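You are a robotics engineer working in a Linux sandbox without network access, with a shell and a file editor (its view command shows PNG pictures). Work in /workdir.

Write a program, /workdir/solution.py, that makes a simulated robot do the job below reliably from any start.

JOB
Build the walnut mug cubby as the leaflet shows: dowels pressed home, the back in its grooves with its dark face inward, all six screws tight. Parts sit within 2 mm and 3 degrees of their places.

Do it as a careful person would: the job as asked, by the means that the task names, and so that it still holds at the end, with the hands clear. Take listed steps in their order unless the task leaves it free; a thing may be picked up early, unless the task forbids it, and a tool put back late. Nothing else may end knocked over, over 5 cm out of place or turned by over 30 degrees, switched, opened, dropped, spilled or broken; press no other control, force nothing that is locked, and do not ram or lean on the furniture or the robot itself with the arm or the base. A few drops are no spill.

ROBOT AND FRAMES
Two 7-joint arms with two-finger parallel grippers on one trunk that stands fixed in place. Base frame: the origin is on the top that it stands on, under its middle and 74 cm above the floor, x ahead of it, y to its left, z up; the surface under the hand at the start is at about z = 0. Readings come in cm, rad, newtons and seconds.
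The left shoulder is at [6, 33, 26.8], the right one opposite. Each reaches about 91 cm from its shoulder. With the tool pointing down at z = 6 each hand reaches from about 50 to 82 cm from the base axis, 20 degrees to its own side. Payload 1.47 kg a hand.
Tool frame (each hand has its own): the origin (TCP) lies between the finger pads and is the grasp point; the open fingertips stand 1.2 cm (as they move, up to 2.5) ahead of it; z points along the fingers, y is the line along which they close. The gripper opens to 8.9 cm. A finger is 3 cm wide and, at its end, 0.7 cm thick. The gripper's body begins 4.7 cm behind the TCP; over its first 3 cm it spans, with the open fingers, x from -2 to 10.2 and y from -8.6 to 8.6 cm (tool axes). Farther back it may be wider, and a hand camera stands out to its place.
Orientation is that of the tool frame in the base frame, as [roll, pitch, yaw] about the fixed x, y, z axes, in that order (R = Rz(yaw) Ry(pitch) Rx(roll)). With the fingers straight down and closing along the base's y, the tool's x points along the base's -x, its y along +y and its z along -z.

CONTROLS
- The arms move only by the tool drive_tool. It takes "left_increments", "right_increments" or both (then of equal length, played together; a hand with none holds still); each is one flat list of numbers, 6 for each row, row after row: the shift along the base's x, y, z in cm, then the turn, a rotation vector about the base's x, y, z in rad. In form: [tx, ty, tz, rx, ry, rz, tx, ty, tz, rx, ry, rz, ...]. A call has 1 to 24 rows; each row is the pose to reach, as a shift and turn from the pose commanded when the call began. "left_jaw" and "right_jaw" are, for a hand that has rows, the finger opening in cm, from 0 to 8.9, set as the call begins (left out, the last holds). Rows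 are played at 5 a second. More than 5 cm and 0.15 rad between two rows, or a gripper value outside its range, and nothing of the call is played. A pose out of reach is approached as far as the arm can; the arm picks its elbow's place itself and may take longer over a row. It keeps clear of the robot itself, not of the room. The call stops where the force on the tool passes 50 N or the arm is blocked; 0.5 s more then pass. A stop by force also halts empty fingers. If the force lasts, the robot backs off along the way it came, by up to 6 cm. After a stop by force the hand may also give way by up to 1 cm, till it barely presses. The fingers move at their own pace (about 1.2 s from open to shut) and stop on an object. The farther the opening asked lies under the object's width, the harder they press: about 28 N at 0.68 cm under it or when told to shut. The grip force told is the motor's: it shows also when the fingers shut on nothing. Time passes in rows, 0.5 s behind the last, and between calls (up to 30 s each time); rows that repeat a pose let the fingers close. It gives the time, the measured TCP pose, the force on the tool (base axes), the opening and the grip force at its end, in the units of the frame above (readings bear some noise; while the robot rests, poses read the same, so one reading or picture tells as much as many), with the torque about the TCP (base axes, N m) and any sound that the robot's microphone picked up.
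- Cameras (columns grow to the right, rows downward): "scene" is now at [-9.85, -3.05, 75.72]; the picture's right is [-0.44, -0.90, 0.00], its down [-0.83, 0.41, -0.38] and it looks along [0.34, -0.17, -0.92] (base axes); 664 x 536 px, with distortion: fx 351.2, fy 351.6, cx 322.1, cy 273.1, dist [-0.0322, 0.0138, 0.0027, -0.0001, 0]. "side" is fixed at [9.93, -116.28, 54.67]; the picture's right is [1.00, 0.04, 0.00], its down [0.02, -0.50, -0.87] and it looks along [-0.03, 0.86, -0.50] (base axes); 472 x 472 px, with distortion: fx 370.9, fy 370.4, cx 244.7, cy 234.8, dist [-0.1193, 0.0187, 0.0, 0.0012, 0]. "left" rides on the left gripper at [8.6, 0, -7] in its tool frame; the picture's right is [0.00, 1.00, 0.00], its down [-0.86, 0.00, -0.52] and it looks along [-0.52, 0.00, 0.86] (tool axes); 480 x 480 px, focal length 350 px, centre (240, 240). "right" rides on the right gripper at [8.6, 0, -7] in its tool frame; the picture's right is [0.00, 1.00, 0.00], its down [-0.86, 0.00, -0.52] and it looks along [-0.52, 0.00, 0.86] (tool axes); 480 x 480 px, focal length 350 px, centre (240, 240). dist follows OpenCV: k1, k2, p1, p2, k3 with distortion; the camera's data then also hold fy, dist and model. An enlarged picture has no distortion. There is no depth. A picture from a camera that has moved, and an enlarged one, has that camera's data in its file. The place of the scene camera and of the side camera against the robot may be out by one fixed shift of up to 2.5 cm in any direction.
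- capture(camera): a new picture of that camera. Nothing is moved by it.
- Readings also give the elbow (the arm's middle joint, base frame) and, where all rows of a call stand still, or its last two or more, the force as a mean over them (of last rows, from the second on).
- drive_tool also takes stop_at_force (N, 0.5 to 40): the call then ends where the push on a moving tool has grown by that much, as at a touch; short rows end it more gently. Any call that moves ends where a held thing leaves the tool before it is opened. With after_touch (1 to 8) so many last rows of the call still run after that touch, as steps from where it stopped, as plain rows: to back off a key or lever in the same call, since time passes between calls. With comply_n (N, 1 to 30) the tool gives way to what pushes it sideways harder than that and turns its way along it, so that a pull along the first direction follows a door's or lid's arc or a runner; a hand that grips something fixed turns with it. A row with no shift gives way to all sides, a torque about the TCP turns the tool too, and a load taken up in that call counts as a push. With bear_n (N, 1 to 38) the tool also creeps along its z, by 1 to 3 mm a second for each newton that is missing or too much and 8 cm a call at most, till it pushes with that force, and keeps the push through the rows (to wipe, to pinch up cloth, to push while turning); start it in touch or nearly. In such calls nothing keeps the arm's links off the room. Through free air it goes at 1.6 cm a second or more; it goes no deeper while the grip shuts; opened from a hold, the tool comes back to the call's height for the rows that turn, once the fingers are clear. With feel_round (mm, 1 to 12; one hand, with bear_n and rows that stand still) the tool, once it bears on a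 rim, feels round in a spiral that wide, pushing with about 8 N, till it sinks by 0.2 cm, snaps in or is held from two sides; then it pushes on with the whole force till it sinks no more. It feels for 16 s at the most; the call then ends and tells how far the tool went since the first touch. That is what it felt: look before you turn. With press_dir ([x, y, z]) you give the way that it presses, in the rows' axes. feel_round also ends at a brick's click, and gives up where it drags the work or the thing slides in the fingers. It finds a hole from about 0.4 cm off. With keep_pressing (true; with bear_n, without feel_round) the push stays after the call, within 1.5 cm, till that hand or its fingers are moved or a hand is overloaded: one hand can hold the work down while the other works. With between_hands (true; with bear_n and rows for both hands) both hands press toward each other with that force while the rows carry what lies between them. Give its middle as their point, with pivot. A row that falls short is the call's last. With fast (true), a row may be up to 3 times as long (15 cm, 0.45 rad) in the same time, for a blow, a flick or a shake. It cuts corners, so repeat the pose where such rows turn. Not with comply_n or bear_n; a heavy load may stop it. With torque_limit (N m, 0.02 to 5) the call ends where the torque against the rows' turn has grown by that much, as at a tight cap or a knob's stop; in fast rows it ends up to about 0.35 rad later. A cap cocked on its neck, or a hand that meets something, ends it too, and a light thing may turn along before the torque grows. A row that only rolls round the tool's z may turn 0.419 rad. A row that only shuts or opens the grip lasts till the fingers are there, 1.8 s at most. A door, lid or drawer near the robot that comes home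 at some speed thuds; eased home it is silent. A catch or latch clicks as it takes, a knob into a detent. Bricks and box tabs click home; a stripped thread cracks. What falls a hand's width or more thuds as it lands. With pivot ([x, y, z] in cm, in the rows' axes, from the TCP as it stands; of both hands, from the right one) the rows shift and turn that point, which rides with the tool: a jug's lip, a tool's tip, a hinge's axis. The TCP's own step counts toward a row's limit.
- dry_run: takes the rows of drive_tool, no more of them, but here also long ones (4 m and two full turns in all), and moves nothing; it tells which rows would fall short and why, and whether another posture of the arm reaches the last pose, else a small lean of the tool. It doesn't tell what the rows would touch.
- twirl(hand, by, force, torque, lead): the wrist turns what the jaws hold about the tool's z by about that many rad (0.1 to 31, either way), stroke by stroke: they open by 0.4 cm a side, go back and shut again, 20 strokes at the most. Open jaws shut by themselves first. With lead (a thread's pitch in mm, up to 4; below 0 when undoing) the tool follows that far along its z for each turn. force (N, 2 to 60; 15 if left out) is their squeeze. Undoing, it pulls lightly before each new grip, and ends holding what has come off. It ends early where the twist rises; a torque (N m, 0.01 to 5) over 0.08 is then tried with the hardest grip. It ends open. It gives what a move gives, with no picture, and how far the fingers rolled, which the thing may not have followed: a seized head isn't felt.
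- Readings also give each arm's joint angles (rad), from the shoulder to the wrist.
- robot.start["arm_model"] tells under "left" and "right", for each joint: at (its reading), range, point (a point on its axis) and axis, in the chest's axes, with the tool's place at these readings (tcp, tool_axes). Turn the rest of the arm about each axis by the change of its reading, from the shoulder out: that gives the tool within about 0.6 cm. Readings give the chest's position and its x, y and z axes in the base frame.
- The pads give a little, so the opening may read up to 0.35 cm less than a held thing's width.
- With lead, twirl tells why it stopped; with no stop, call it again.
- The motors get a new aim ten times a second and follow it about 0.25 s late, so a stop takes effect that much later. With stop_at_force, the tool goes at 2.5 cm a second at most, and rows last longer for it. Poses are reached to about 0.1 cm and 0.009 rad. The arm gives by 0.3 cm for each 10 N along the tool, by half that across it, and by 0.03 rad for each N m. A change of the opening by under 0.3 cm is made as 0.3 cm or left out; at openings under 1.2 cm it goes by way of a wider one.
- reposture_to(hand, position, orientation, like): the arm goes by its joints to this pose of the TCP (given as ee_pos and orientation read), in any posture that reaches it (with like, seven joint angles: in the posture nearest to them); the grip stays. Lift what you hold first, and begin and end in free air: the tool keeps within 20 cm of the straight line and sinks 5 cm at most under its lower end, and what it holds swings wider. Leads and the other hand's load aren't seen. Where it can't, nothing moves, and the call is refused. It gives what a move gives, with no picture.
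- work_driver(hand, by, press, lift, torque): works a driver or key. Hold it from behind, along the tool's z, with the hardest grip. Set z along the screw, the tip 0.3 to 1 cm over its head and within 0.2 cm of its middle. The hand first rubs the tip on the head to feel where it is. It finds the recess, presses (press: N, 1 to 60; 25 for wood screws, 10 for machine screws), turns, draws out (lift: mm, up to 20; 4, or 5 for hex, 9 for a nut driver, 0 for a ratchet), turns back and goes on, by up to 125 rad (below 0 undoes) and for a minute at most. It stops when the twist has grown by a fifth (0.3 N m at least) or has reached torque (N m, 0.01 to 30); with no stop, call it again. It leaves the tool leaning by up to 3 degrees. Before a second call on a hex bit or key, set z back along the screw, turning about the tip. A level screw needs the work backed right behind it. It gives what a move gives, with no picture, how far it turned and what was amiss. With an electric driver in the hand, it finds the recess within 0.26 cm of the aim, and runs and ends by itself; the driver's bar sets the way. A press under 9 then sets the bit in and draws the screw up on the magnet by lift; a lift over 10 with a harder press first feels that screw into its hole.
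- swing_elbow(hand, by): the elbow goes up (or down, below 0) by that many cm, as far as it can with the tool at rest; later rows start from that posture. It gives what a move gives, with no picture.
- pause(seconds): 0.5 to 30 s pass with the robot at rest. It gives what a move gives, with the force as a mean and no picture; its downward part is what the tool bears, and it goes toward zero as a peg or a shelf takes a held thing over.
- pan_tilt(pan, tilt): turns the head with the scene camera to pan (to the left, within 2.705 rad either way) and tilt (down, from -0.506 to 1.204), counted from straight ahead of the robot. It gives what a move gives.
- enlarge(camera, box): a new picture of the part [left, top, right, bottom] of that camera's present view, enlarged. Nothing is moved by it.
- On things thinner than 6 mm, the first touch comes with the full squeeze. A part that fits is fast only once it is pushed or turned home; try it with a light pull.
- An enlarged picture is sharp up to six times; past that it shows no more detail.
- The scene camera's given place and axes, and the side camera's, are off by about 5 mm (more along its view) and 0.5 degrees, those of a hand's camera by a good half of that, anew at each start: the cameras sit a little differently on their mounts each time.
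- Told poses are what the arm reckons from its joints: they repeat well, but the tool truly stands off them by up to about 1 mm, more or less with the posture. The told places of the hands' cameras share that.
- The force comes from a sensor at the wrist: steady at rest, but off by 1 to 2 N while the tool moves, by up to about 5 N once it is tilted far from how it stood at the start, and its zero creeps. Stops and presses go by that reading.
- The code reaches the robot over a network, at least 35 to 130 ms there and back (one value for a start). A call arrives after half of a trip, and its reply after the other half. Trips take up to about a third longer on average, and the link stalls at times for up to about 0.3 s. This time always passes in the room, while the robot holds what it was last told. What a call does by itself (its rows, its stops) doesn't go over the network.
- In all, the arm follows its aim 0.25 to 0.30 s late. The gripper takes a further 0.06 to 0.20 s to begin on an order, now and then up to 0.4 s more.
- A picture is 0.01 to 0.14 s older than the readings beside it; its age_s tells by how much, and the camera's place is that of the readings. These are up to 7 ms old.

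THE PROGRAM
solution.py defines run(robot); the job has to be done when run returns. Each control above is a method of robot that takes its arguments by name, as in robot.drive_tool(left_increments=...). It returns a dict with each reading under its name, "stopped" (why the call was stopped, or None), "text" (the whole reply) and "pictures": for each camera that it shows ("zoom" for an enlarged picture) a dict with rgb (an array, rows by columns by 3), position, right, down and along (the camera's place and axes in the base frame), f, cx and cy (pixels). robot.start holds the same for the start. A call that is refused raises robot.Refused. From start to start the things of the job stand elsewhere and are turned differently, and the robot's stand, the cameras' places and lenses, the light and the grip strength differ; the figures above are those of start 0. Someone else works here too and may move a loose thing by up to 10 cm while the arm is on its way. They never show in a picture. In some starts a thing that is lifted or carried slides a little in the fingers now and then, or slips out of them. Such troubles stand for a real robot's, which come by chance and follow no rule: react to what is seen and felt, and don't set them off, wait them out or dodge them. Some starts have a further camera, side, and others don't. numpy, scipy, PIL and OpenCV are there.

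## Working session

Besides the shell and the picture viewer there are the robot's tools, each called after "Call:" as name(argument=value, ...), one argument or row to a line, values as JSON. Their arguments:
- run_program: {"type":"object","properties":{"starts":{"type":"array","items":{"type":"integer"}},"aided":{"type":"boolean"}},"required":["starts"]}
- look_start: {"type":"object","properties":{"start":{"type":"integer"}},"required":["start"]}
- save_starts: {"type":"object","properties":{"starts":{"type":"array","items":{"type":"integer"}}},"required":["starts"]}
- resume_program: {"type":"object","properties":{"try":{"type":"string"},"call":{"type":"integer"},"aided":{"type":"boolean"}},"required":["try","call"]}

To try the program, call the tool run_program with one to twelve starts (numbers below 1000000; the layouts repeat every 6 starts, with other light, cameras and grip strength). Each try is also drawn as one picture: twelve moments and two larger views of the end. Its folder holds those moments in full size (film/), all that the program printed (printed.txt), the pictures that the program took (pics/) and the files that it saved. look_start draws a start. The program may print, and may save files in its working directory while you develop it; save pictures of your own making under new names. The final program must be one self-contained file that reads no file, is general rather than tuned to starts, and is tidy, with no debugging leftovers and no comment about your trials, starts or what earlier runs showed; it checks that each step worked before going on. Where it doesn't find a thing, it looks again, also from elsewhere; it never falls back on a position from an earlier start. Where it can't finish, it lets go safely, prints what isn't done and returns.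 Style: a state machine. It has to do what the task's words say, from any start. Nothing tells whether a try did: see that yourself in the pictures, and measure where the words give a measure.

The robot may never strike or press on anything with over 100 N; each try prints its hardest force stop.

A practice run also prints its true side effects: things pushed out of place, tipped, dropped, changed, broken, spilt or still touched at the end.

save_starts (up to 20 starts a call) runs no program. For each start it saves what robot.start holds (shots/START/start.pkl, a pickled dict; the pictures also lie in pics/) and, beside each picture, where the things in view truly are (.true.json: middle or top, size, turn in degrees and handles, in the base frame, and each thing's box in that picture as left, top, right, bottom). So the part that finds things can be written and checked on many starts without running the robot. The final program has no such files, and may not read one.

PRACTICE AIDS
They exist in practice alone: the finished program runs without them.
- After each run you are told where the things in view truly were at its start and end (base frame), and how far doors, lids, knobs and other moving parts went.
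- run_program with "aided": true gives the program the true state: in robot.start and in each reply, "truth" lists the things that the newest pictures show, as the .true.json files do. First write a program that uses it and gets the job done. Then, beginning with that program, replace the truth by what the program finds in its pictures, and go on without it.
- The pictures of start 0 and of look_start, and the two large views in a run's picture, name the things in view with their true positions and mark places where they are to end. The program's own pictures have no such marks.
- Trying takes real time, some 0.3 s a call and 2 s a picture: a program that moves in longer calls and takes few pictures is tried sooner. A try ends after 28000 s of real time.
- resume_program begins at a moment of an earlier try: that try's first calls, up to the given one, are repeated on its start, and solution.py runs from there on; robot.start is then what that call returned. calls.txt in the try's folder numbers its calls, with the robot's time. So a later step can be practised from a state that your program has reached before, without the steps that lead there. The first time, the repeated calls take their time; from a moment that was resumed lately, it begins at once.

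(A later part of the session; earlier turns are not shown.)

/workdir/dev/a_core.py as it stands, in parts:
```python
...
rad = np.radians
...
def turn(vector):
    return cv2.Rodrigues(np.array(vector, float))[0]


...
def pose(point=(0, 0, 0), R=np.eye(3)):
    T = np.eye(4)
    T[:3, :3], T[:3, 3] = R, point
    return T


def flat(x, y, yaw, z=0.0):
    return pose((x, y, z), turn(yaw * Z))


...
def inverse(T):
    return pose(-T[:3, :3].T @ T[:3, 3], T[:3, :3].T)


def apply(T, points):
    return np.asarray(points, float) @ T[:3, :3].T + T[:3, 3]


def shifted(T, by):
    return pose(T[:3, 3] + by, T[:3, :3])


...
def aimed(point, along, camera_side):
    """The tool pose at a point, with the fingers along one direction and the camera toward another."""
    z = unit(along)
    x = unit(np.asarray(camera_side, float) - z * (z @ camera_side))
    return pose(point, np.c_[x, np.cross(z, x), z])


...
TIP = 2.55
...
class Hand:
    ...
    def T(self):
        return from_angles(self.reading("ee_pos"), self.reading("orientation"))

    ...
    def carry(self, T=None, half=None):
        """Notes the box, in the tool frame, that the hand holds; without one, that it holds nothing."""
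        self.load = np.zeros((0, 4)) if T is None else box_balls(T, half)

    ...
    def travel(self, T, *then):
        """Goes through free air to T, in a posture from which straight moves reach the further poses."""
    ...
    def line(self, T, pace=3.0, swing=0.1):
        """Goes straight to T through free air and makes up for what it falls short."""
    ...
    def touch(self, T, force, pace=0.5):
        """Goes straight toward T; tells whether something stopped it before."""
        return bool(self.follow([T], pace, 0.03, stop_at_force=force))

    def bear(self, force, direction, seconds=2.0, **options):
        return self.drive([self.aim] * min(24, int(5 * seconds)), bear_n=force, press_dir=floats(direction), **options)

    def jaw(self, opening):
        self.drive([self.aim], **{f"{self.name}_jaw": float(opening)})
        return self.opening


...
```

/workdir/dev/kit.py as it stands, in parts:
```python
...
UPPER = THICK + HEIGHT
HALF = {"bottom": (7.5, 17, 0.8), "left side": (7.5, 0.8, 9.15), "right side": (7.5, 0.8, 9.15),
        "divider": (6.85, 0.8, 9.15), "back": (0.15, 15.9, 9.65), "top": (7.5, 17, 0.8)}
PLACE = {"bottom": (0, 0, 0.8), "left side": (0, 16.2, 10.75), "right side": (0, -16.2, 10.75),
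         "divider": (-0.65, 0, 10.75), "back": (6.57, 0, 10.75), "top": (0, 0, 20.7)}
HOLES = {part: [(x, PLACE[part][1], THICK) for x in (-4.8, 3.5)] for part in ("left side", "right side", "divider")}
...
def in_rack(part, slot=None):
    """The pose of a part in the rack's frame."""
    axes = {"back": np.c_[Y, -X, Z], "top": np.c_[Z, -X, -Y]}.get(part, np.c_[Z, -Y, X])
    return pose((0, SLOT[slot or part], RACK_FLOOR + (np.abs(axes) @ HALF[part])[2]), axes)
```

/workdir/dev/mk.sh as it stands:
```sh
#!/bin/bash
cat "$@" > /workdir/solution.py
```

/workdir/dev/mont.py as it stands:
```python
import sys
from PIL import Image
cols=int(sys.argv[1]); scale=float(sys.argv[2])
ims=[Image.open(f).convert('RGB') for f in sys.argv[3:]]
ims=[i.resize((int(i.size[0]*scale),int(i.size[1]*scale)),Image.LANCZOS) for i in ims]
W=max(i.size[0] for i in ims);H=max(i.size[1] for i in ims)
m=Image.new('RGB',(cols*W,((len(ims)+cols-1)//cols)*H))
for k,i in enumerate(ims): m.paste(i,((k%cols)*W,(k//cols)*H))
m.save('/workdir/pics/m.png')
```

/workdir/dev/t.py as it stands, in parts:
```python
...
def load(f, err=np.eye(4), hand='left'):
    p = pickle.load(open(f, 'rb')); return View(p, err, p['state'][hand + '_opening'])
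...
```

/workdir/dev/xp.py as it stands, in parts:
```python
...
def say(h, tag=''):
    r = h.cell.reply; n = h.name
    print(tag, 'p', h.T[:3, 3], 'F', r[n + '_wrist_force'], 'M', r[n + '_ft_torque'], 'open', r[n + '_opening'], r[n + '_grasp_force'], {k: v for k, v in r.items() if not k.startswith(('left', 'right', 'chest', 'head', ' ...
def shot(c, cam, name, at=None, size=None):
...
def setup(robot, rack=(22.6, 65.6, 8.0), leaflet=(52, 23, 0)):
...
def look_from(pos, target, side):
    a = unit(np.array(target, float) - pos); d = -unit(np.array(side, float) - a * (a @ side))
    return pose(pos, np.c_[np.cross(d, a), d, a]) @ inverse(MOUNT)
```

View /workdir/start0/pics/000_scene.png

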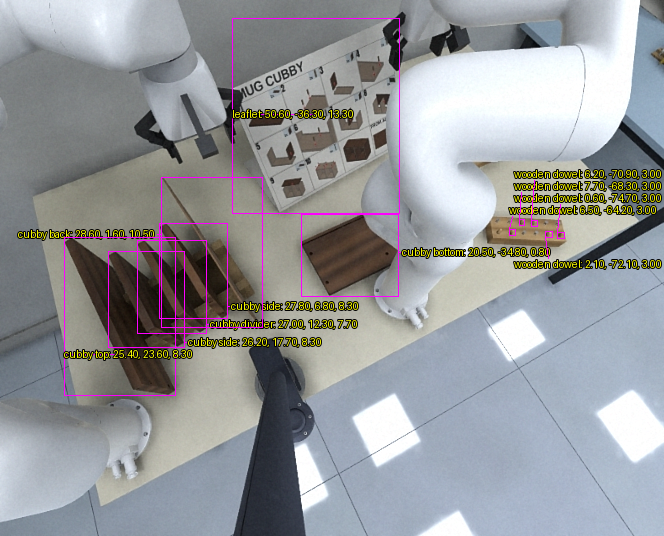

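```bash
cd /workdir; ls runs runs/009_start1; ls shots/1 shots/1/pics; python3 -c "
import json
d=json.load(open('shots/1/pics/000_scene.true.json'))
for t in (d if isinstance(d,list) else d.get('things',d)): print(t)
" | cut -c1-400 | head -40; python3 dev/mont.py 3 1.0 runs/009_start1/stand.png runs/009_start1/standz.png runs/009_start1/cal0.png
```

```text
runs:
002_start2
003_start2
004_start1
005_start1
006_start1
007_start1
008_start3
009_start1

runs/009_start1:
cal0.pkl
cal0.png
cal1.pkl
cal1.png
cal2.pkl
cal2.png
cal3.pkl
cal3.png
calls.txt
film
film.png
pics
printed.txt
solution.py
stand.pkl
stand.png
standz.pkl
standz.png
shots/1:
pics
start.pkl

shots/1/pics:
000_left.json
000_left.png
000_left.true.json
000_right.json
000_right.png
000_right.true.json
000_scene.json
000_scene.png
000_scene.true.json
000_side.json
000_side.png
000_side.true.json
{'name': 'cubby bottom', 'centre': [22.3, 27.4, 0.8], 'size': [34.0, 15.0, 1.6], 'yaw': -90.0, 'tilt': 180, 'foot_top_z': [0.0, 1.6], 'box': [292, 239, 416, 344]}
{'name': 'cubby side', 'centre': [26.8, 73.3, 8.3], 'size': [18.3, 15.0, 1.6], 'yaw': 5.0, 'tilt': 90, 'foot_top_z': [0.8, 15.8]}
{'name': 'cubby side', 'centre': [27.8, 62.3, 8.3], 'size': [18.3, 15.0, 1.6], 'yaw': 5.0, 'tilt': 90, 'foot_top_z': [0.8, 15.8]}
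{'name': 'cubby divider', 'centre': [27.3, 67.8, 7.7], 'size': [18.3, 13.7, 1.6], 'yaw': 5.0, 'tilt': 90, 'foot_top_z': [0.8, 14.5]}
{'name': 'cubby back', 'centre': [28.3, 57.1, 10.5], 'size': [31.8, 19.3, 0.3], 'yaw': 5.0, 'tilt': 89, 'foot_top_z': [0.8, 20.1], 'box': [289, 101, 299, 115]}
{'name': 'cubby top', 'centre': [26.2, 79.2, 8.3], 'size': [34.0, 15.0, 1.6], 'yaw': 5.0, 'tilt': 90, 'foot_top_z': [0.8, 15.8], 'box': [160, 81, 238, 203]}
{'name': 'wooden dowel', 'centre': [9.1, 2.0, 3.0], 'size': [0.8, 0.8, 3.0], 'yaw': -95.0, 'tilt': 0, 'foot_top_z': [1.5, 4.5]}
{'name': 'wooden dowel', 'centre': [8.8, -1.0, 3.0], 'size': [0.8, 0.8, 3.0], 'yaw': -95.0, 'tilt': 0, 'foot_top_z': [1.5, 4.5]}
{'name': 'wooden dowel', 'centre': [8.1, -9.9, 3.0], 'size': [0.8, 0.8, 3.0], 'yaw': -95.0, 'tilt': 0, 'foot_top_z': [1.5, 4.5], 'box': [443, 430, 449, 435]}
{'name': 'wooden dowel', 'centre': [7.8, -12.9, 3.0], 'size': [0.8, 0.8, 3.0], 'yaw': -95.0, 'tilt': 0, 'foot_top_z': [1.5, 4.5], 'box': [456, 443, 463, 448]}
{'name': 'wooden dowel', 'centre': [11.6, -4.2, 3.0], 'size': [0.8, 0.8, 3.0], 'yaw': -95.0, 'tilt': 0, 'foot_top_z': [1.5, 4.5], 'box': [428, 395, 434, 401]}
{'name': 'wooden dowel', 'centre': [11.3, -7.2, 3.0], 'size': [0.8, 0.8, 3.0], 'yaw': -95.0, 'tilt': 0, 'foot_top_z': [1.5, 4.5], 'box': [440, 407, 446, 412]}
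{'name': 'cross screwdriver', 'centre': [31.0, -5.9, 10.1], 'size': [3.2, 2.8, 19.0], 'yaw': -90.0, 'tilt': 1, 'foot_top_z': [0.6, 19.6], 'box': [489, 297, 530, 327]}
{'name': 'electric cross screwdriver', 'centre': [30.9, -14.3, 15.9], 'size': [4.2, 4.2, 13.4], 'yaw': -90.0, 'tilt': 0, 'foot_top_z': [9.2, 22.6], 'box': [530, 313, 594, 358]}
{'name': 'way bar (green end pushed in: it drives in; red: o', 'centre': [30.4, -14.3, 10.8], 'moves': 'slides', 'axis': [-1.0, 0.0, -0.01], 'now': 0.5, 'shut_open': [-0.5, 0.5], 'box': [530, 350, 540, 360]}
{'name': 'tool block', 'centre': [31.0, -10.0, 3.5], 'size': [19.0, 7.0, 7.0], 'yaw': -90.0, 'tilt': 0, 'foot_top_z': [0.0, 7.0], 'box': [450, 298, 560, 387]}
```

View /workdir/pics/m.png

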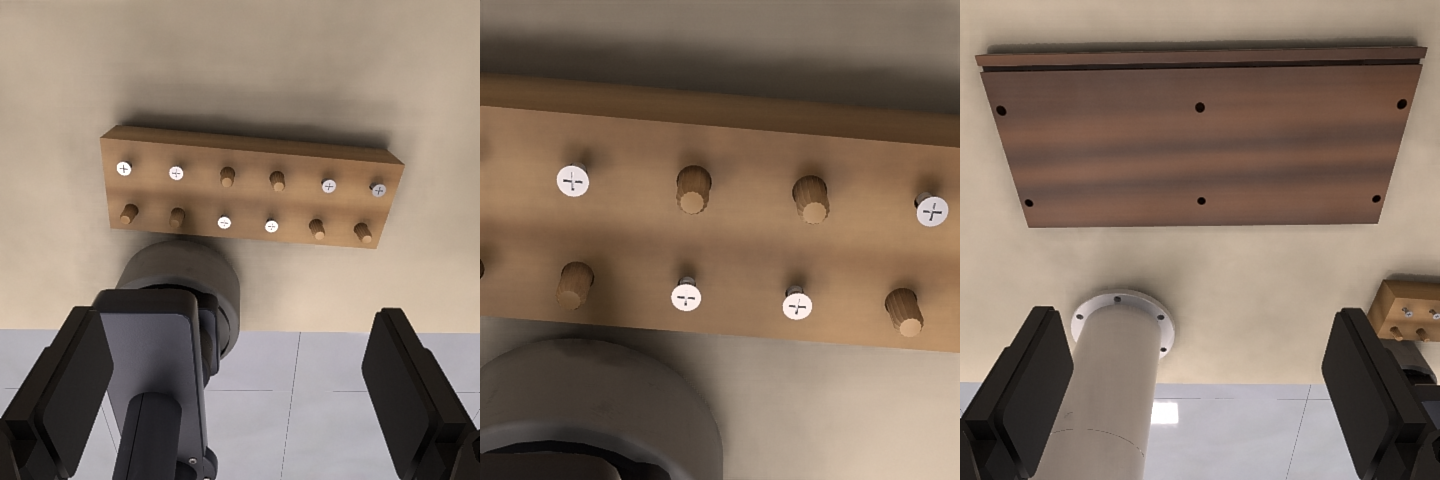

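```bash
cd /workdir/dev; cat > base1.py <<'EOF'
def base1(robot):
    c = setup(robot, (27.3, 68.3, 5.0), (58.1, 22.5, -9))
    c.boxes['stand'] = [(flat(9.9, -5.6, rad(-5), 2.3), (3, 9, 2.3))]
    c.C = flat(28.807, 23.495, rad(0.84))
    return c
def tr(r, name, near=None, d=3):
    for t in r.get('truth', []):
        if name in t['name'] and (near is None or np.linalg.norm(np.array(t['centre']) - near) < d): print('   truth', t['name'], t['centre'], t.get('yaw'), t.get('tilt'), t.get('foot_top_z'))
EOF
cat > e7.py <<'EOF'
def run(robot):
    c = base1(robot); L, R = c.hands; C = c.C
    t0 = time.time()
    D = [(11.6, -4.2), (11.3, -7.2)]
    for k, (d, h) in enumerate(zip(D, HOLES['left side'])):
        G = aimed((*d, 3.35 + TIP), -Z, turn(rad(-5) * Z) @ X)
        L.travel(shifted(G, 4 * Z), G); L.jaw(2.4); L.line(G, 1.5); say(L, 'at')
        L.jaw(0); say(L, 'shut'); 
        L.line(shifted(G, 4 * Z), 1); say(L, 'up')
        r = shot(c, 'left', f'held{k}', apply(L.T, (0, 0, 3.5)), 5); tr(r, 'dowel', L.T[:3, 3], 4)
        P = apply(C, h)
        A = aimed(P + (TIP + 1.85 + 0.5) * Z, -Z, X)
        L.travel(shifted(A, 4 * Z), A); L.line(A); say(L, 'over')
        r = shot(c, 'left', f'over{k}', P, 5); tr(r, 'dowel', L.T[:3, 3], 5); tr(r, 'bottom')
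        print(P)
        L.touch(shifted(A, -2.0 * Z), 5, 0.2); say(L, 'touch')
        r = shot(c, 'left', f'touch{k}', P, 5); tr(r, 'dowel', L.T[:3, 3], 5)
        L.bear(10, -Z, 2); say(L, 'bear10'); 
        L.bear(20, -Z, 2); say(L, 'bear20'); 
        r = shot(c, 'left', f'in{k}', P, 5); tr(r, 'dowel', L.T[:3, 3], 5)
        L.aim = L.T; L.jaw(2.4); L.line(shifted(L.T, 3 * Z)); L.jaw(0)
        L.touch(shifted(L.T, -3 * Z), 5, 0.3); say(L, 'top')
        for f in (15, 25, 36):
            L.bear(f, -Z, 2); say(L, f'bear{f}')
        L.line(shifted(L.T, 6 * Z))
        r = shot(c, 'left', f'end{k}', P, 5); tr(r, 'dowel', P, 5)
    print('time', time.time() - t0)
EOF
./mk.sh a_core.py kit.py b_vision.py model.py xp.py base1.py e7.py; tail -3 ../runs/009_start1/calls.txt | cut -c1-200
```

```text
46 75.3 s capture
47 75.6 s capture
48 75.7 s enlarge
```

Call:
resume_program(
  try="009_start1",
  call=48,
  aided=true,
)

```text
start 1: the program ran to its end; ended at 169 s after 75 calls; force stops 1, the hardest at 50 N; side effects: none; picture: runs/010_start1/film.png
truly, at the start (base frame, cm): cubby bottom middle [22.3, 27.4, 0.8], turned -90.0 degrees; cubby side middle [26.8, 73.3, 8.3], turned 5.0 degrees; cubby side middle [27.8, 62.3, 8.3], turned 5.0 degrees; cubby divider middle [27.3, 67.8, 7.7], turned 5.0 degrees; cubby back middle [28.3, 57.1, 10.5], turned 5.0 degrees; cubby top middle [26.2, 79.2, 8.3], turned 5.0 degrees; wooden dowel middle [9.1, 2.0, 3.0], turned -95.0 degrees; wooden dowel middle [8.8, -1.0, 3.0], turned -95.0 degrees; wooden dowel middle [8.1, -9.9, 3.0], turned -95.0 degrees; wooden dowel middle [7.8, -12.9, 3.0], turned -95.0 degrees; wooden dowel middle [11.6, -4.2, 3.0], turned -95.0 degrees; wooden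 dowel middle [11.3, -7.2, 3.0], turned -95.0 degrees; cross screwdriver middle [31.0, -5.9, 10.1], turned -90.0 degrees; electric cross screwdriver middle [30.9, -14.3, 15.9], turned -90.0 degrees; way bar (green end pushed in: it drives in; red: o middle [30.4, -14.3, 10.8], slid to 0.5 (shut -0.5, open 0.5); tool block middle [31.0, -10.0, 3.5], turned -90.0 degrees
truly, at the end (base frame, cm): cubby bottom middle [28.6, 23.5, 0.8], turned -88.0 degrees; cubby side middle [26.8, 73.3, 8.3], turned 5.0 degrees; cubby side middle [27.8, 62.3, 8.3], turned 5.0 degrees; cubby divider middle [27.3, 67.8, 7.7], turned 5.0 degrees; cubby back middle [28.3, 57.1, 10.5], turned 5.0 degrees; cubby top middle [26.2, 79.2, 8.3], turned 5.0 degrees; wooden dowel middle [9.1, 2.0, 3.0], turned -95.0 degrees; wooden dowel middle [8.8, -1.0, 3.0], turned -95.0 degrees; wooden dowel middle [8.1, -9.9, 3.0], turned -95.0 degrees; wooden dowel middle [7.8, -12.9, 3.0], turned -95.0 degrees; wooden dowel middle [23.3, 39.5, 2.0], turned -89.0 degrees; wooden dowel middle [31.6, 39.8, 2.0], turned -88.0 degrees; wood screw middle [10.9, -13.1, 2.3], turned -95.0 degrees; leaflet middle [58.1, 22.5, 13.3], turned -99.0 degrees; board holder middle [27.3, 68.3, 2.0], turned -85.0 degrees; electric cross screwdriver middle [30.9, -14.8, 15.9], turned -91.0 degrees
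truly, parts that move: way bar (green end pushed in: it drives in; red: o slides from -5 (shut) to 5 (open) mm: 5 at the start, 5 to 5 on the way, 5 at the end; electric cross screwdriver shaft turns from 0 (shut) to 360 (open) degrees: -0 at the start, -0 to 0.1 on the way, 0.1 at the end
0.0] open 2.4 0.0 {'clock': 136.6}
shut p [11.3  -7.18  5.88] F [-0.3, 0.2, 0.1] M [-0.02, -0.04, 0.0] open 0.8 27.9 {'clock': 138.0}
up p [11.4  -7.22  9.96] F [-0.3, 0.2, 0.4] M [-0.02, -0.03, -0.01] open 0.8 28.9 {'clock': 139.4}
   truth wooden dowel [11.4, -7.2, 7.1] -95.0 2 [5.6, 8.6]
over p [32.07 39.66  6.53] F [-0.2, 0.0, 0.3] M [0.0, -0.04, 0.0] open 0.8 27.8 {'clock': 146.2}
   truth wooden dowel [31.9, 39.7, 3.6] -90.0 2 [2.1, 5.2]
   truth cubby bottom [28.7, 23.6, 0.8] -89.0 180 [0.0, 1.6]
[32.069 39.745  1.6  ]
touch p [32.12 39.72  5.95] F [-0.3, -0.2, 0.6] M [0.02, -0.04, 0.0] open 0.8 27.9 {'stopped': "stopped in row 5 (left hand): the force on the tool changed by as much as was asked; the commanded pose now lies on the row's line, as far along as the tool got", 'clock': 148.2, 'stopped in row 5 (left hand)': "the force on the tool changed by as much as was asked; the commanded pose now lies on the row's line, as far along as the tool got"}
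   truth wooden dowel [32.0, 39.7, 3.1] -90.0 2 [1.6, 4.6]
bear10 p [32.11 39.78  5.54] F [-1.5, 1.7, 2.5] M [0.05, -0.06, -0.01] open 0.76 28.2 {'clock': 151.2}
bear20 p [32.31 39.79  4.34] F [2.9, 0.9, 0.1] M [0.15, 0.21, 0.03] open 0.76 27.7 {'clock': 153.8}
   truth wooden dowel [31.7, 39.8, 2.2] -88.0 0 [0.7, 3.7]
top p [32.21 39.86  6.11] F [-0.5, 0.1, 0.4] M [0.0, -0.07, 0.0] open 0.0 22.7 {'stopped': "stopped in row 6 (left hand): the force on the tool changed by as much as was asked; the commanded pose now lies on the row's line, as far along as the tool got", 'clock': 160.6, 'stopped in row 6 (left hand)': "the force on the tool changed by as much as was asked; the commanded pose now lies on the row's line, as far along as the tool got"}
bear15 p [32.46 39.92  5.99] F [-1.7, 0.1, 13.3] M [-0.02, 0.06, 0.0] open 0.0 22.0 {'clock': 163.2}
bear25 p [32.52 39.99  5.9 ] F [-7.7, -0.9, 30.7] M [-0.13, 0.41, -0.02] open 0.0 22.9 {'clock': 165.8}
bear36 p [32.91 40.15  5.92] F [-1.2, -0.3, 4.2] M [0.0, 0.04, -0.01] open 0.0 22.4 {'stopped': 'stopped in row 4 (left hand): the force on the tool passed its limit at 50 N (the readings are from after the stop); the commanded pose is now the measured one', 'clock': 167.0, 'stops so far': '1, the hardest at 50 N', 'stopped in row 4 (left hand)': 'the force on the tool passed its limit at 50 N (the readings are from after the stop); the commanded pose is now the measured one'}
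   truth wooden dowel [31.6, 39.8, 2.0] -88.0 0 [0.5, 3.5]
time 64.02651929855347
```

```bash
cd /workdir/dev; sed -i "s/{k: v for k, v in r.items() if not k.startswith(('left', 'right', 'chest', 'head', 'text', 'truth', 'pictures')) and v})/{k: str(v)[:60] for k, v in r.items() if not k.startswith(('left', 'right', 'chest', 'head', 'text', 'truth', 'pictures', 'stopped in', 'stops so')) and v})/" xp.py; cut -c1-170 ../runs/010_start1/printed.txt | head -24; cd ../runs/010_start1; python3 ../../dev/mont.py 5 .62 held0.png over0.png touch0.png in0.png end0.png held1.png over1.png touch1.png in1.png end1.png
```

```text
at p [11.59 -4.21  5.91] F [-0.1, -0.3, 0.2] M [0.05, -0.01, 0.0] open 2.36 0.1 {'clock': 80.7}
shut p [11.58 -4.19  5.89] F [-0.3, -0.2, 0.3] M [0.03, -0.04, 0.01] open 0.8 28.5 {'clock': 82.1}
up p [11.61 -4.19  9.89] F [-0.4, -0.1, -0.1] M [0.02, -0.05, 0.0] open 0.8 27.8 {'clock': 83.5}
   truth wooden dowel [11.6, -4.1, 7.0] -95.0 2 [5.5, 8.5]
REFUSED reposture_to it found no way there; nothing moved {'hand': 'left', 'position': [39.102447410015245, 27.50516800802469, 13.330669705635783], 'orientation': [-3.091
REFUSED reposture_to it found no way there; nothing moved {'hand': 'left', 'position': [38.403490232512084, 35.848229828138294, 15.647812616449048], 'orientation': [-2.90
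over p [23.86 39.64  6.51] F [-0.5, -0.3, 0.1] M [0.04, -0.07, 0.0] open 0.76 27.8 {'clock': 99.5}
   truth wooden dowel [23.8, 39.7, 3.8] -90.0 0 [2.3, 5.3]
   truth cubby bottom [28.8, 23.6, 0.8] -89.0 180 [0.0, 1.6]
[23.77  39.623  1.6  ]
touch p [23.78 39.65  5.32] F [-0.5, 0.6, -2.1] M [0.01, -0.07, -0.01] open 0.76 28.3 {'stopped': "stopped in row 8 (left hand): the force on the tool changed by as much 
   truth wooden dowel [23.7, 39.7, 2.6] -90.0 0 [1.1, 4.1]
bear10 p [23.8  39.64  5.19] F [-2.6, -0.8, 7.1] M [0.01, -0.01, 0.01] open 0.76 27.8 {'clock': 105.0}
bear20 p [23.88 39.65  4.63] F [-4.0, -2.0, 17.1] M [-0.02, 0.03, 0.0] open 0.76 27.6 {'clock': 107.6}
   truth wooden dowel [23.6, 39.7, 2.2] -90.0 0 [0.7, 3.7]
top p [23.93 39.65  6.13] F [-0.1, 0.4, 1.1] M [-0.03, -0.01, 0.0] open 0.0 22.7 {'stopped': "stopped in row 8 (left hand): the force on the tool changed by as much as wa
bear15 p [23.94 39.66  6.1 ] F [-2.4, -0.8, 14.1] M [-0.05, 0.07, 0.0] open 0.0 22.2 {'clock': 117.5}
bear25 p [23.95 39.68  5.91] F [-5.0, -1.7, 27.3] M [-0.05, 0.19, 0.0] open 0.0 21.8 {'clock': 120.1}
bear36 p [23.96 39.69  5.9 ] F [-5.5, -1.1, 33.8] M [-0.04, 0.21, 0.0] open 0.0 21.7 {'clock': 122.7}
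   truth wooden dowel [23.6, 39.7, 2.0] -90.0 0 [0.5, 3.5]
at p [11.3  -7.18  5.88] F [-0.4, 0.2, 0.1] M [-0.01, -0.06, 0.0] open 2.4 0.0 {'clock': 136.6}
shut p [11.3  -7.18  5.88] F [-0.3, 0.2, 0.1] M [-0.02, -0.04, 0.0] open 0.8 27.9 {'clock': 138.0}
up p [11.4  -7.22  9.96] F [-0.3, 0.2, 0.4] M [-0.02, -0.03, -0.01] open 0.8 28.9 {'clock': 139.4}
   truth wooden dowel [11.4, -7.2, 7.1] -95.0 2 [5.6, 8.6]
```

View /workdir/pics/m.png

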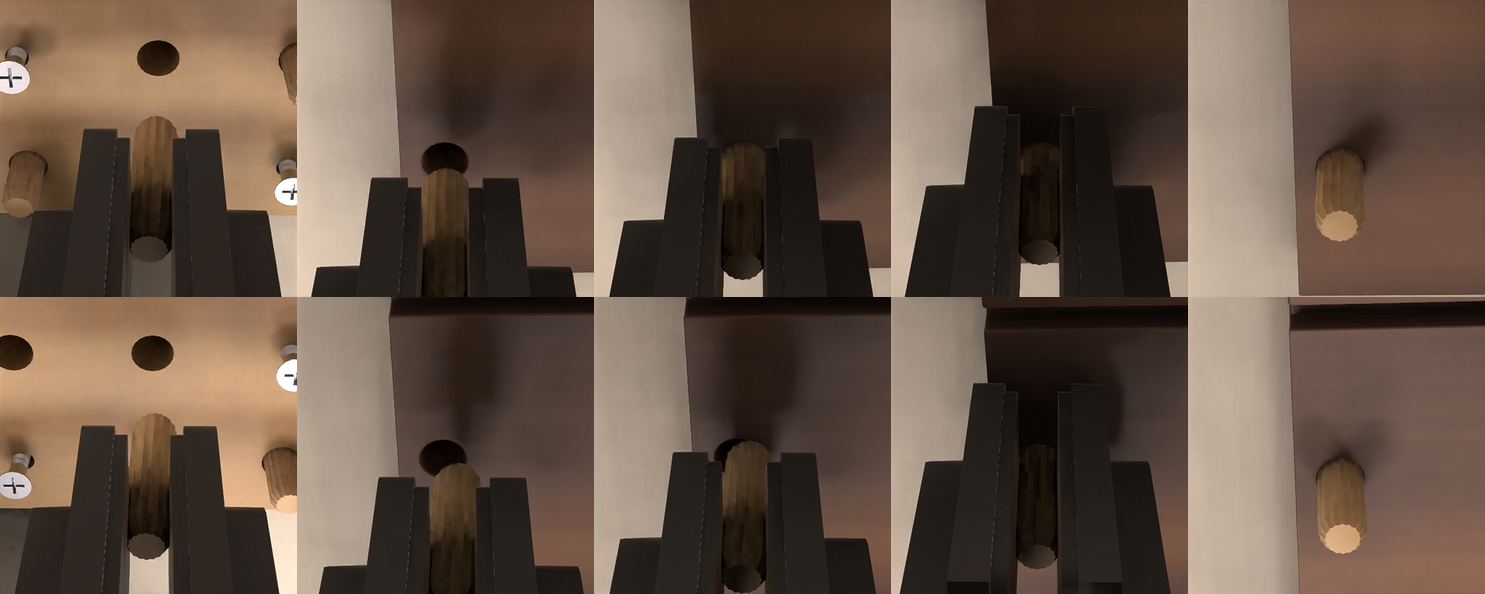

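```bash
cd /workdir/dev
python3 - <<'EOF'
import json,glob
for s in range(6):
    seen={}
    for f in glob.glob(f'../shots/{s}/pics/*.true.json')+glob.glob(f'../shots/{s+6}/pics/*.true.json'):
        for t in json.load(open(f)):
            if t['name'] in ('leaflet','cubby bottom','board holder','tool block','cubby divider') or 'stand' in t['name']: seen[t['name']]=(t['centre'][:2],t['yaw'])
    print(s,seen)
EOF
cat > e8.py <<'EOF'
def run(robot):
    c = base1(robot); L, R = c.hands; C = flat(28.6, 23.5, rad(2))
    t0 = time.time()
    P = c.rack @ in_rack('left side'); part = 'left side'
    a = rad(45); d = 2.5
    along = -(np.cos(a) * X + np.sin(a) * Z)
    G = aimed(np.array([7.5, 0, 9.15]) + d * along, along, -X + Z)   # tool in part frame
    T = P @ G; back = T @ pose((0, 0, -6))
    L.line(shifted(L.T, 10 * Z)); L.jaw(2.8)
    L.travel(back, T, shifted(T, 20 * Z)); print(L.q); L.line(T, 1.5); say(L, 'at')
    R.travel(look_from((25, 15, 38), (30, 70, 22), Z))
    L.jaw(0); say(L, 'shut'); shot(c, 'left', 'grip')
    del c.boxes[part]; L.carry(inverse(G), HALF[part])
    L.line(shifted(T, 3 * Z), 1); say(L, 'up3'); tr(shot(c, 'left', 'up3'), 'side', P[:3, 3], 5)
    L.line(shifted(T, 21 * Z)); say(L, 'up'); tr(shot(c, 'right', 'up'), 'side', P[:3, 3] + 21 * Z, 5); print((L.T @ inverse(G))[:3, 3])
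    F = C @ pose(PLACE[part]) @ G
    R.travel(look_from((20, 8, 22), (28, 40, 8), Z))
    L.travel(shifted(F, 8 * Z), F); print(L.q); L.line(shifted(F, 3 * Z)); say(L, 'hover'); print((L.T @ inverse(G))[:3, 3])
    r = shot(c, 'right', 'hover'); tr(r, 'side', F[:3, 3], 15); tr(r, 'bottom'); tr(r, 'dowel', C[:3, 3], 20)
    shot(c, 'left', 'hoverL'); shot(c, 'right', 'hoverz', apply(C, (0, 16.2, 4)), 18)
    print('time', time.time() - t0)
EOF
./mk.sh a_core.py kit.py b_vision.py model.py xp.py base1.py e8.py
```

```text
Traceback (most recent call last):
  File "<stdin>", line 6, in <module>
TypeError: string indices must be integers, not 'str'
```

Call:
resume_program(
  try="010_start1",
  call=123,
  aided=true,
)

```text
refused: call: 1 to 121 in that try
```

```bash
cd /workdir/dev; python3 - <<'EOF'
import json,glob
for s in range(6):
    seen={}
    for f in glob.glob(f'../shots/{s}/pics/*.true.json')+glob.glob(f'../shots/{s+6}/pics/*.true.json'):
        d=json.load(open(f))
        for t in (d if isinstance(d,list) else d['things']):
            if t['name'] in ('leaflet','cubby bottom','board holder','tool block','cubby divider') or 'stand' in t['name']: seen[t['name']]=(t['centre'][:2],t['yaw'])
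    print(s,seen)
EOF
```

```text
0 {'cubby bottom': ([20.5, -34.8], -89.0), 'cubby divider': ([27.0, 12.2], 8.0), 'leaflet': ([50.6, -36.3], -83.0), 'tool block': ([31.0, -70.0], -90.0)}
1 {'cubby bottom': ([22.3, 27.4], -90.0), 'cubby divider': ([27.3, 67.8], 5.0), 'tool block': ([31.0, -10.0], -90.0), 'leaflet': ([58.1, 22.5], -99.0), 'board holder': ([27.3, 68.3], -85.0)}
2 {'cubby bottom': ([24.1, 23.8], -78.0), 'cubby divider': ([20.3, 67.9], 7.0), 'leaflet': ([51.7, 23.5], -81.0)}
3 {'cubby bottom': ([21.6, 31.3], -94.0), 'cubby divider': ([28.5, 66.1], 9.0), 'leaflet': ([48.5, 24.2], -81.0), 'tool block': ([31.0, -10.0], -90.0), 'board holder': ([28.4, 66.5], -81.0), 'screw stand': ([12.1, 0.2], -67.0)}
4 {'cubby bottom': ([23.8, 29.5], -89.0), 'cubby divider': ([22.5, 65.1], 8.0), 'tool block': ([31.0, -10.0], -90.0), 'board holder': ([22.5, 65.6], -82.0), 'screw stand': ([11.2, -6.0], -104.0)}
5 {'cubby bottom': ([21.4, 25.7], -96.0), 'cubby divider': ([25.8, 68.2], 17.0), 'board holder': ([25.6, 68.7], -73.0), 'leaflet': ([54.7, 22.4], -106.0), 'tool block': ([31.0, -10.0], -90.0), 'screw stand': ([14.2, -10.1], -82.0)}
```

Call:
resume_program(
  try="010_start1",
  call=121,
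  aided=true,
)

```text
start 1: the program ran to its end; ended at 211 s after 25 calls; force stops 2, the hardest at 50 N; side effects: mug cubby side l is still touched; picture: runs/011_start1/film.png
truly, at the start (base frame, cm): cubby bottom middle [22.3, 27.4, 0.8], turned -90.0 degrees; cubby side middle [26.8, 73.3, 8.3], turned 5.0 degrees; cubby side middle [27.8, 62.3, 8.3], turned 5.0 degrees; cubby divider middle [27.3, 67.8, 7.7], turned 5.0 degrees; cubby back middle [28.3, 57.1, 10.5], turned 5.0 degrees; cubby top middle [26.2, 79.2, 8.3], turned 5.0 degrees; wooden dowel middle [9.1, 2.0, 3.0], turned -95.0 degrees; wooden dowel middle [8.8, -1.0, 3.0], turned -95.0 degrees; wooden dowel middle [8.1, -9.9, 3.0], turned -95.0 degrees; wooden dowel middle [7.8, -12.9, 3.0], turned -95.0 degrees; wooden dowel middle [11.6, -4.2, 3.0], turned -95.0 degrees; wooden dowel middle [11.3, -7.2, 3.0], turned -95.0 degrees; cross screwdriver middle [31.0, -5.9, 10.1], turned -90.0 degrees; electric cross screwdriver middle [30.9, -14.3, 15.9], turned -90.0 degrees; way bar (green end pushed in: it drives in; red: o middle [30.4, -14.3, 10.8], slid to 0.5 (shut -0.5, open 0.5); tool block middle [31.0, -10.0, 3.5], turned -90.0 degrees
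truly, at the end (base frame, cm): cubby bottom middle [28.6, 23.5, 0.8], turned -88.0 degrees; cubby side middle [27.9, 39.7, 13.9], turned -12.0 degrees; cubby divider middle [27.3, 67.8, 7.7], turned 5.0 degrees; cubby back middle [28.3, 57.1, 10.5], turned 5.0 degrees; cubby top middle [26.2, 79.2, 8.3], turned 5.0 degrees; wooden dowel middle [9.1, 2.0, 3.0], turned -95.0 degrees; wooden dowel middle [8.8, -1.0, 3.0], turned -95.0 degrees; wooden dowel middle [8.1, -9.9, 3.0], turned -95.0 degrees; wooden dowel middle [7.8, -12.9, 3.0], turned -95.0 degrees; wooden dowel middle [23.3, 39.5, 2.0], turned -88.0 degrees; wooden dowel middle [31.6, 39.8, 2.0], turned -91.0 degrees; cross screwdriver middle [31.1, -6.5, 10.1], turned -90.0 degrees; screw stand middle [9.9, -5.6, 1.6], turned -95.0 degrees; tool block middle [31.1, -10.8, 3.5], turned -90.0 degrees; leaflet middle [58.1, 22.5, 13.3], turned -99.0 degrees; electric cross screwdriver middle [30.9, -14.8, 15.9], turned -91.0 degrees
truly, parts that move: way bar (green end pushed in: it drives in; red: o slides from -5 (shut) to 5 (open) mm: 5 at the start, 5 to 5 on the way, 5 at the end
[-0.675  0.794 -0.033  1.101 -0.424  1.899 -0.618]
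at p [34.16 73.89 14.05] F [-0.2, 0.3, -0.4] M [-0.02, 0.03, 0.03] open 2.81 0.0 {'clock': '181.4'}
shut p [34.18 73.88 14.03] F [-0.2, 0.3, -0.2] M [-0.01, 0.02, 0.02] open 1.59 28.4 {'clock': '187.4'}
up3 p [34.22 73.91 17.04] F [-0.4, 0.3, -2.6] M [0.0, -0.26, 0.02] open 1.59 28.1 {'clock': '188.9'}
   truth cubby side [26.9, 73.3, 11.3] 5.0 90 [3.7, 18.8]
up p [34.24 73.9  35.05] F [-0.3, 0.0, -2.6] M [0.03, -0.25, -0.01] open 1.59 27.7 {'clock': '191.2'}
   truth cubby side [26.9, 73.2, 29.3] 5.0 90 [21.8, 36.8]
[26.894 73.254 29.307]
[ 0.077  0.026 -0.237  1.972 -0.091  1.925  3.012]
hover p [33.81 39.85 21.09] F [-0.3, 0.4, -2.8] M [-0.03, -0.2, 0.05] open 1.59 27.6 {'clock': '210.7'}
[28.07  39.64  13.717]
   truth cubby side [27.9, 39.7, 13.9] -11.0 90 [4.7, 23.0]
   truth cubby bottom [28.6, 23.5, 0.8] -88.0 180 [0.0, 1.6]
   truth wooden dowel [23.3, 39.5, 2.0] -88.0 0 [0.5, 3.5]
   truth wooden dowel [31.6, 39.8, 2.0] -91.0 0 [0.5, 3.5]
time 28.86018967628479
```

```bash
cd /workdir/runs/011_start1; cat calls.txt | tail -27 | cut -c1-200; python3 ../../dev/mont.py 3 .9 grip.png up.png hover.png hoverL.png hoverz.png; cat ../010_start1/calls.txt | sed -n 48,121p | grep -n -i stop | cut -c1-200
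```

```text
120 171.9 s capture
121 172.0 s enlarge
122 173.4 s drive_tool
123 174.8 s drive_tool
124 177.2 s reposture_to
125 178.6 s reposture_to
126 180.0 s reposture_to
127 181.4 s drive_tool
128 183.9 s reposture_to
129 186.2 s reposture_to
130 187.4 s drive_tool
131 187.5 s capture
132 188.9 s drive_tool
133 189.0 s capture
134 191.2 s drive_tool
135 191.3 s capture
136 196.5 s reposture_to
137 199.1 s reposture_to
138 201.6 s reposture_to
139 205.2 s reposture_to
140 207.4 s reposture_to
141 209.7 s reposture_to
142 210.7 s drive_tool
143 210.8 s capture
144 211.1 s capture
145 211.4 s capture
146 211.4 s enlarge
```

View /workdir/pics/m.png

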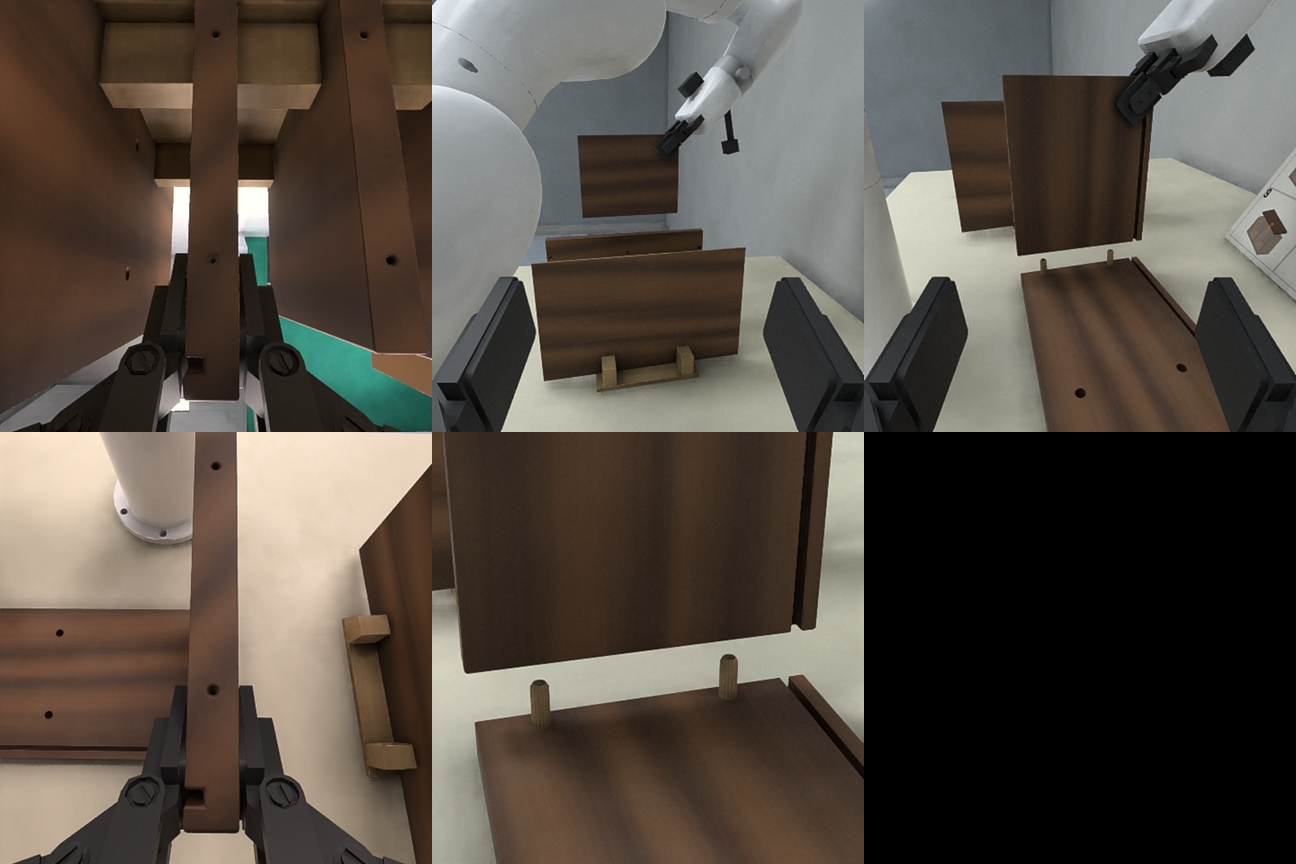

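```bash
cd /workdir/runs/010_start1; sed -n 49,100p calls.txt | tr '\n' ';'; ls film; grep -n "REFUSED" printed.txt | cut -c1-420; python3 - <<'EOF'
import pickle,glob
for f in ['held0','over0','end0','held1','over1']:
    s=pickle.load(open(f+'.pkl','rb'))['state']; print(f,s['clock'],s['left_joint angles'],[ (t['name'],t['centre']) for t in s.get('truth',[]) if 'block' in t['name'] or 'driver' in t['name']])
EOF
```

```text
49 76.7 s reposture_to;50 77.7 s reposture_to;51 79.5 s drive_tool;52 80.7 s drive_tool;53 82.1 s drive_tool;54 83.5 s drive_tool;55 83.5 s capture;56 83.6 s enlarge;57 86.0 s reposture_to;58 87.7 s reposture_to;59 89.6 s reposture_to;60 93.1 s drive_tool;61 94.7 s reposture_to;62 96.8 s drive_tool;63 98.5 s reposture_to;64 99.5 s drive_tool;65 99.6 s capture;66 99.6 s enlarge;67 102.0 s drive_tool;68 102.1 s capture;69 102.2 s enlarge;70 105.0 s drive_tool;71 107.6 s drive_tool;72 107.7 s capture;73 107.7 s enlarge;74 110.0 s drive_tool;75 110.8 s drive_tool;76 111.6 s drive_tool;77 112.8 s drive_tool;78 114.9 s drive_tool;79 117.5 s drive_tool;80 120.1 s drive_tool;81 122.7 s drive_tool;82 123.7 s drive_tool;83 124.5 s drive_tool;84 125.3 s drive_tool;85 125.4 s capture;86 125.4 s enlarge;87 128.8 s reposture_to;88 130.7 s reposture_to;89 132.4 s reposture_to;90 134.2 s reposture_to;91 135.4 s drive_tool;92 136.6 s drive_tool;93 138.0 s drive_tool;94 139.4 s drive_tool;95 139.4 s capture;96 139.5 s enlarge;97 142.2 s reposture_to;98 143.7 s reposture_to;99 145.2 s reposture_to;100 146.2 s drive_tool;00_0s.png
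01_14s.png
02_32s.png
03_45s.png
04_57s.png
05_75s.png
06_86s.png
07_105s.png
08_118s.png
09_131s.png
10_156s.png
11_169s.png
5:REFUSED reposture_to it found no way there; nothing moved {'hand': 'left', 'position': [39.102447410015245, 27.50516800802469, 13.330669705635783], 'orientation': [-3.0919203811204667, -0.5022752146760728, -0.184926175060269], 'like': [-0.962741607262755, -0.4810475893672329, 0.7961480959370991, 2.72029909429046, -2.030623772219413, -0.49802857897874625, 1.892801412577765]}
6:REFUSED reposture_to it found no way there; nothing moved {'hand': 'left', 'position': [38.403490232512084, 35.848229828138294, 15.647812616449048], 'orientation': [-2.904039593604595, -0.5654473295146973, -0.2784180367177228], 'like': [-0.9884907027613186, -0.5783440039915217, 0.5136666666666667, 2.8291090201200935, -1.970091880337307, -0.492112728723787, 1.4889383078364706]}
held0 83.5 [1.353, -0.089, 0.068, 2.555, 0.012, 0.679, 1.328] []
over0 99.5 [-1.812, -0.452, 1.169, 2.772, -2.445, -0.681, 1.881] []
end0 125.3 [-1.707, -0.618, 0.99, 2.71, -2.491, -0.927, 1.901] [('electric cross screwdriver', [30.9, -14.8, 15.9]), ('electric cross screwdriver shaft', [31.0, -15.0, 5.5])]
held1 139.4 [1.227, -0.003, 0.211, 2.454, 0.005, 0.689, 1.349] [('cross screwdriver', [31.1, -6.5, 10.1]), ('tool block', [31.1, -10.8, 3.5]), ('electric cross screwdriver shaft', [31.0, -15.0, 5.5])]
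over1 146.2 [-0.243, -0.365, -0.01, 2.944, -0.005, 0.56, -0.25] []
```

View /workdir/runs/010_start1/film.png

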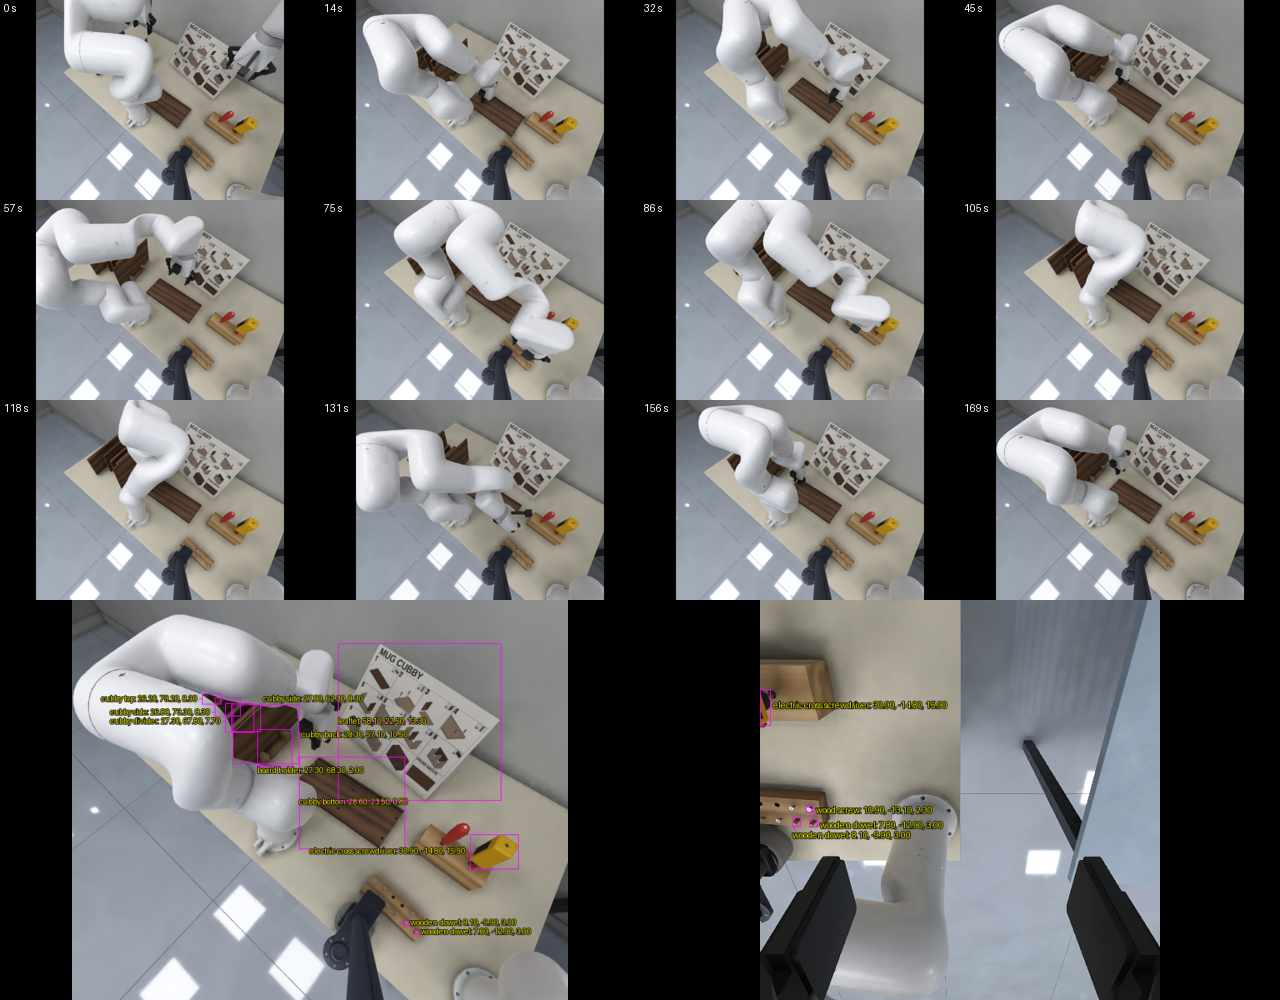

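```bash
cd /workdir/dev; python3 - <<'EOF'
import pickle,glob
for f in ['cal0','cal1','cal2','cal3','stand']:
    s=pickle.load(open('../runs/009_start1/'+f+'.pkl','rb'))['state']; print(f,s['clock'],[ (t['name'],t['centre']) for t in s.get('truth',[]) if 'block' in t['name'] or 'driver' in t['name']])
EOF
cat > e9.py <<'EOF'
def run(robot):
    c = base1(robot); L, R = c.hands; C = flat(28.6, 23.5, rad(2))
    part = 'left side'; del c.boxes[part]
    def see(n):
        r = shot(c, 'right', n, apply(C, (0, 16.2, 4)), 18); tr(r, 'side', apply(C, PLACE[part]), 8); tr(r, 'bottom')
    L.line(shifted(L.T, -.7 * Z)); say(L, 'hover'); see('a')
    L.touch(shifted(L.T, -2.5 * Z), 5, .2); say(L, 'touch'); see('b')
    L.touch(shifted(L.T, -2.5 * Z), 10, .2); say(L, 'touch10'); see('c')
    L.touch(shifted(L.T, -2.5 * Z), 20, .2); say(L, 'touch20'); see('d')
    L.aim = L.T; L.jaw(3.0); say(L, 'open'); L.line(L.T @ pose((0, 0, -7))); see('e')
    T = aimed(apply(C, (-0.65, 16.2, UPPER + 2.5 + TIP)), -Z, X)
    L.line(shifted(L.T, 4 * Z)); L.line(T); L.jaw(0)
    for f in (5, 15, 25, 35):
        L.touch(shifted(T, -4 * Z), f, .15); say(L, f'press{f}'); see(f'f{f}')
    L.line(shifted(T, 5 * Z)); see('g')
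EOF
./mk.sh a_core.py kit.py b_vision.py model.py xp.py base1.py e9.py
```

```text
cal0 57.1 [('cross screwdriver', [31.1, -6.5, 10.1]), ('electric cross screwdriver', [30.9, -14.8, 15.9]), ('tool block', [31.1, -10.8, 3.5])]
cal1 60.0 [('cross screwdriver', [31.1, -6.5, 10.1]), ('electric cross screwdriver', [30.9, -14.8, 15.9])]
cal2 65.5 [('cross screwdriver', [31.1, -6.5, 10.1]), ('electric cross screwdriver', [30.9, -14.8, 15.9])]
cal3 68.5 [('cross screwdriver', [31.1, -6.5, 10.1]), ('electric cross screwdriver', [30.9, -14.8, 15.9]), ('tool block', [31.1, -10.8, 3.5])]
stand 75.2 [('cross screwdriver', [31.1, -6.5, 10.1]), ('electric cross screwdriver', [30.9, -14.8, 15.9]), ('tool block', [31.1, -10.8, 3.5])]
```

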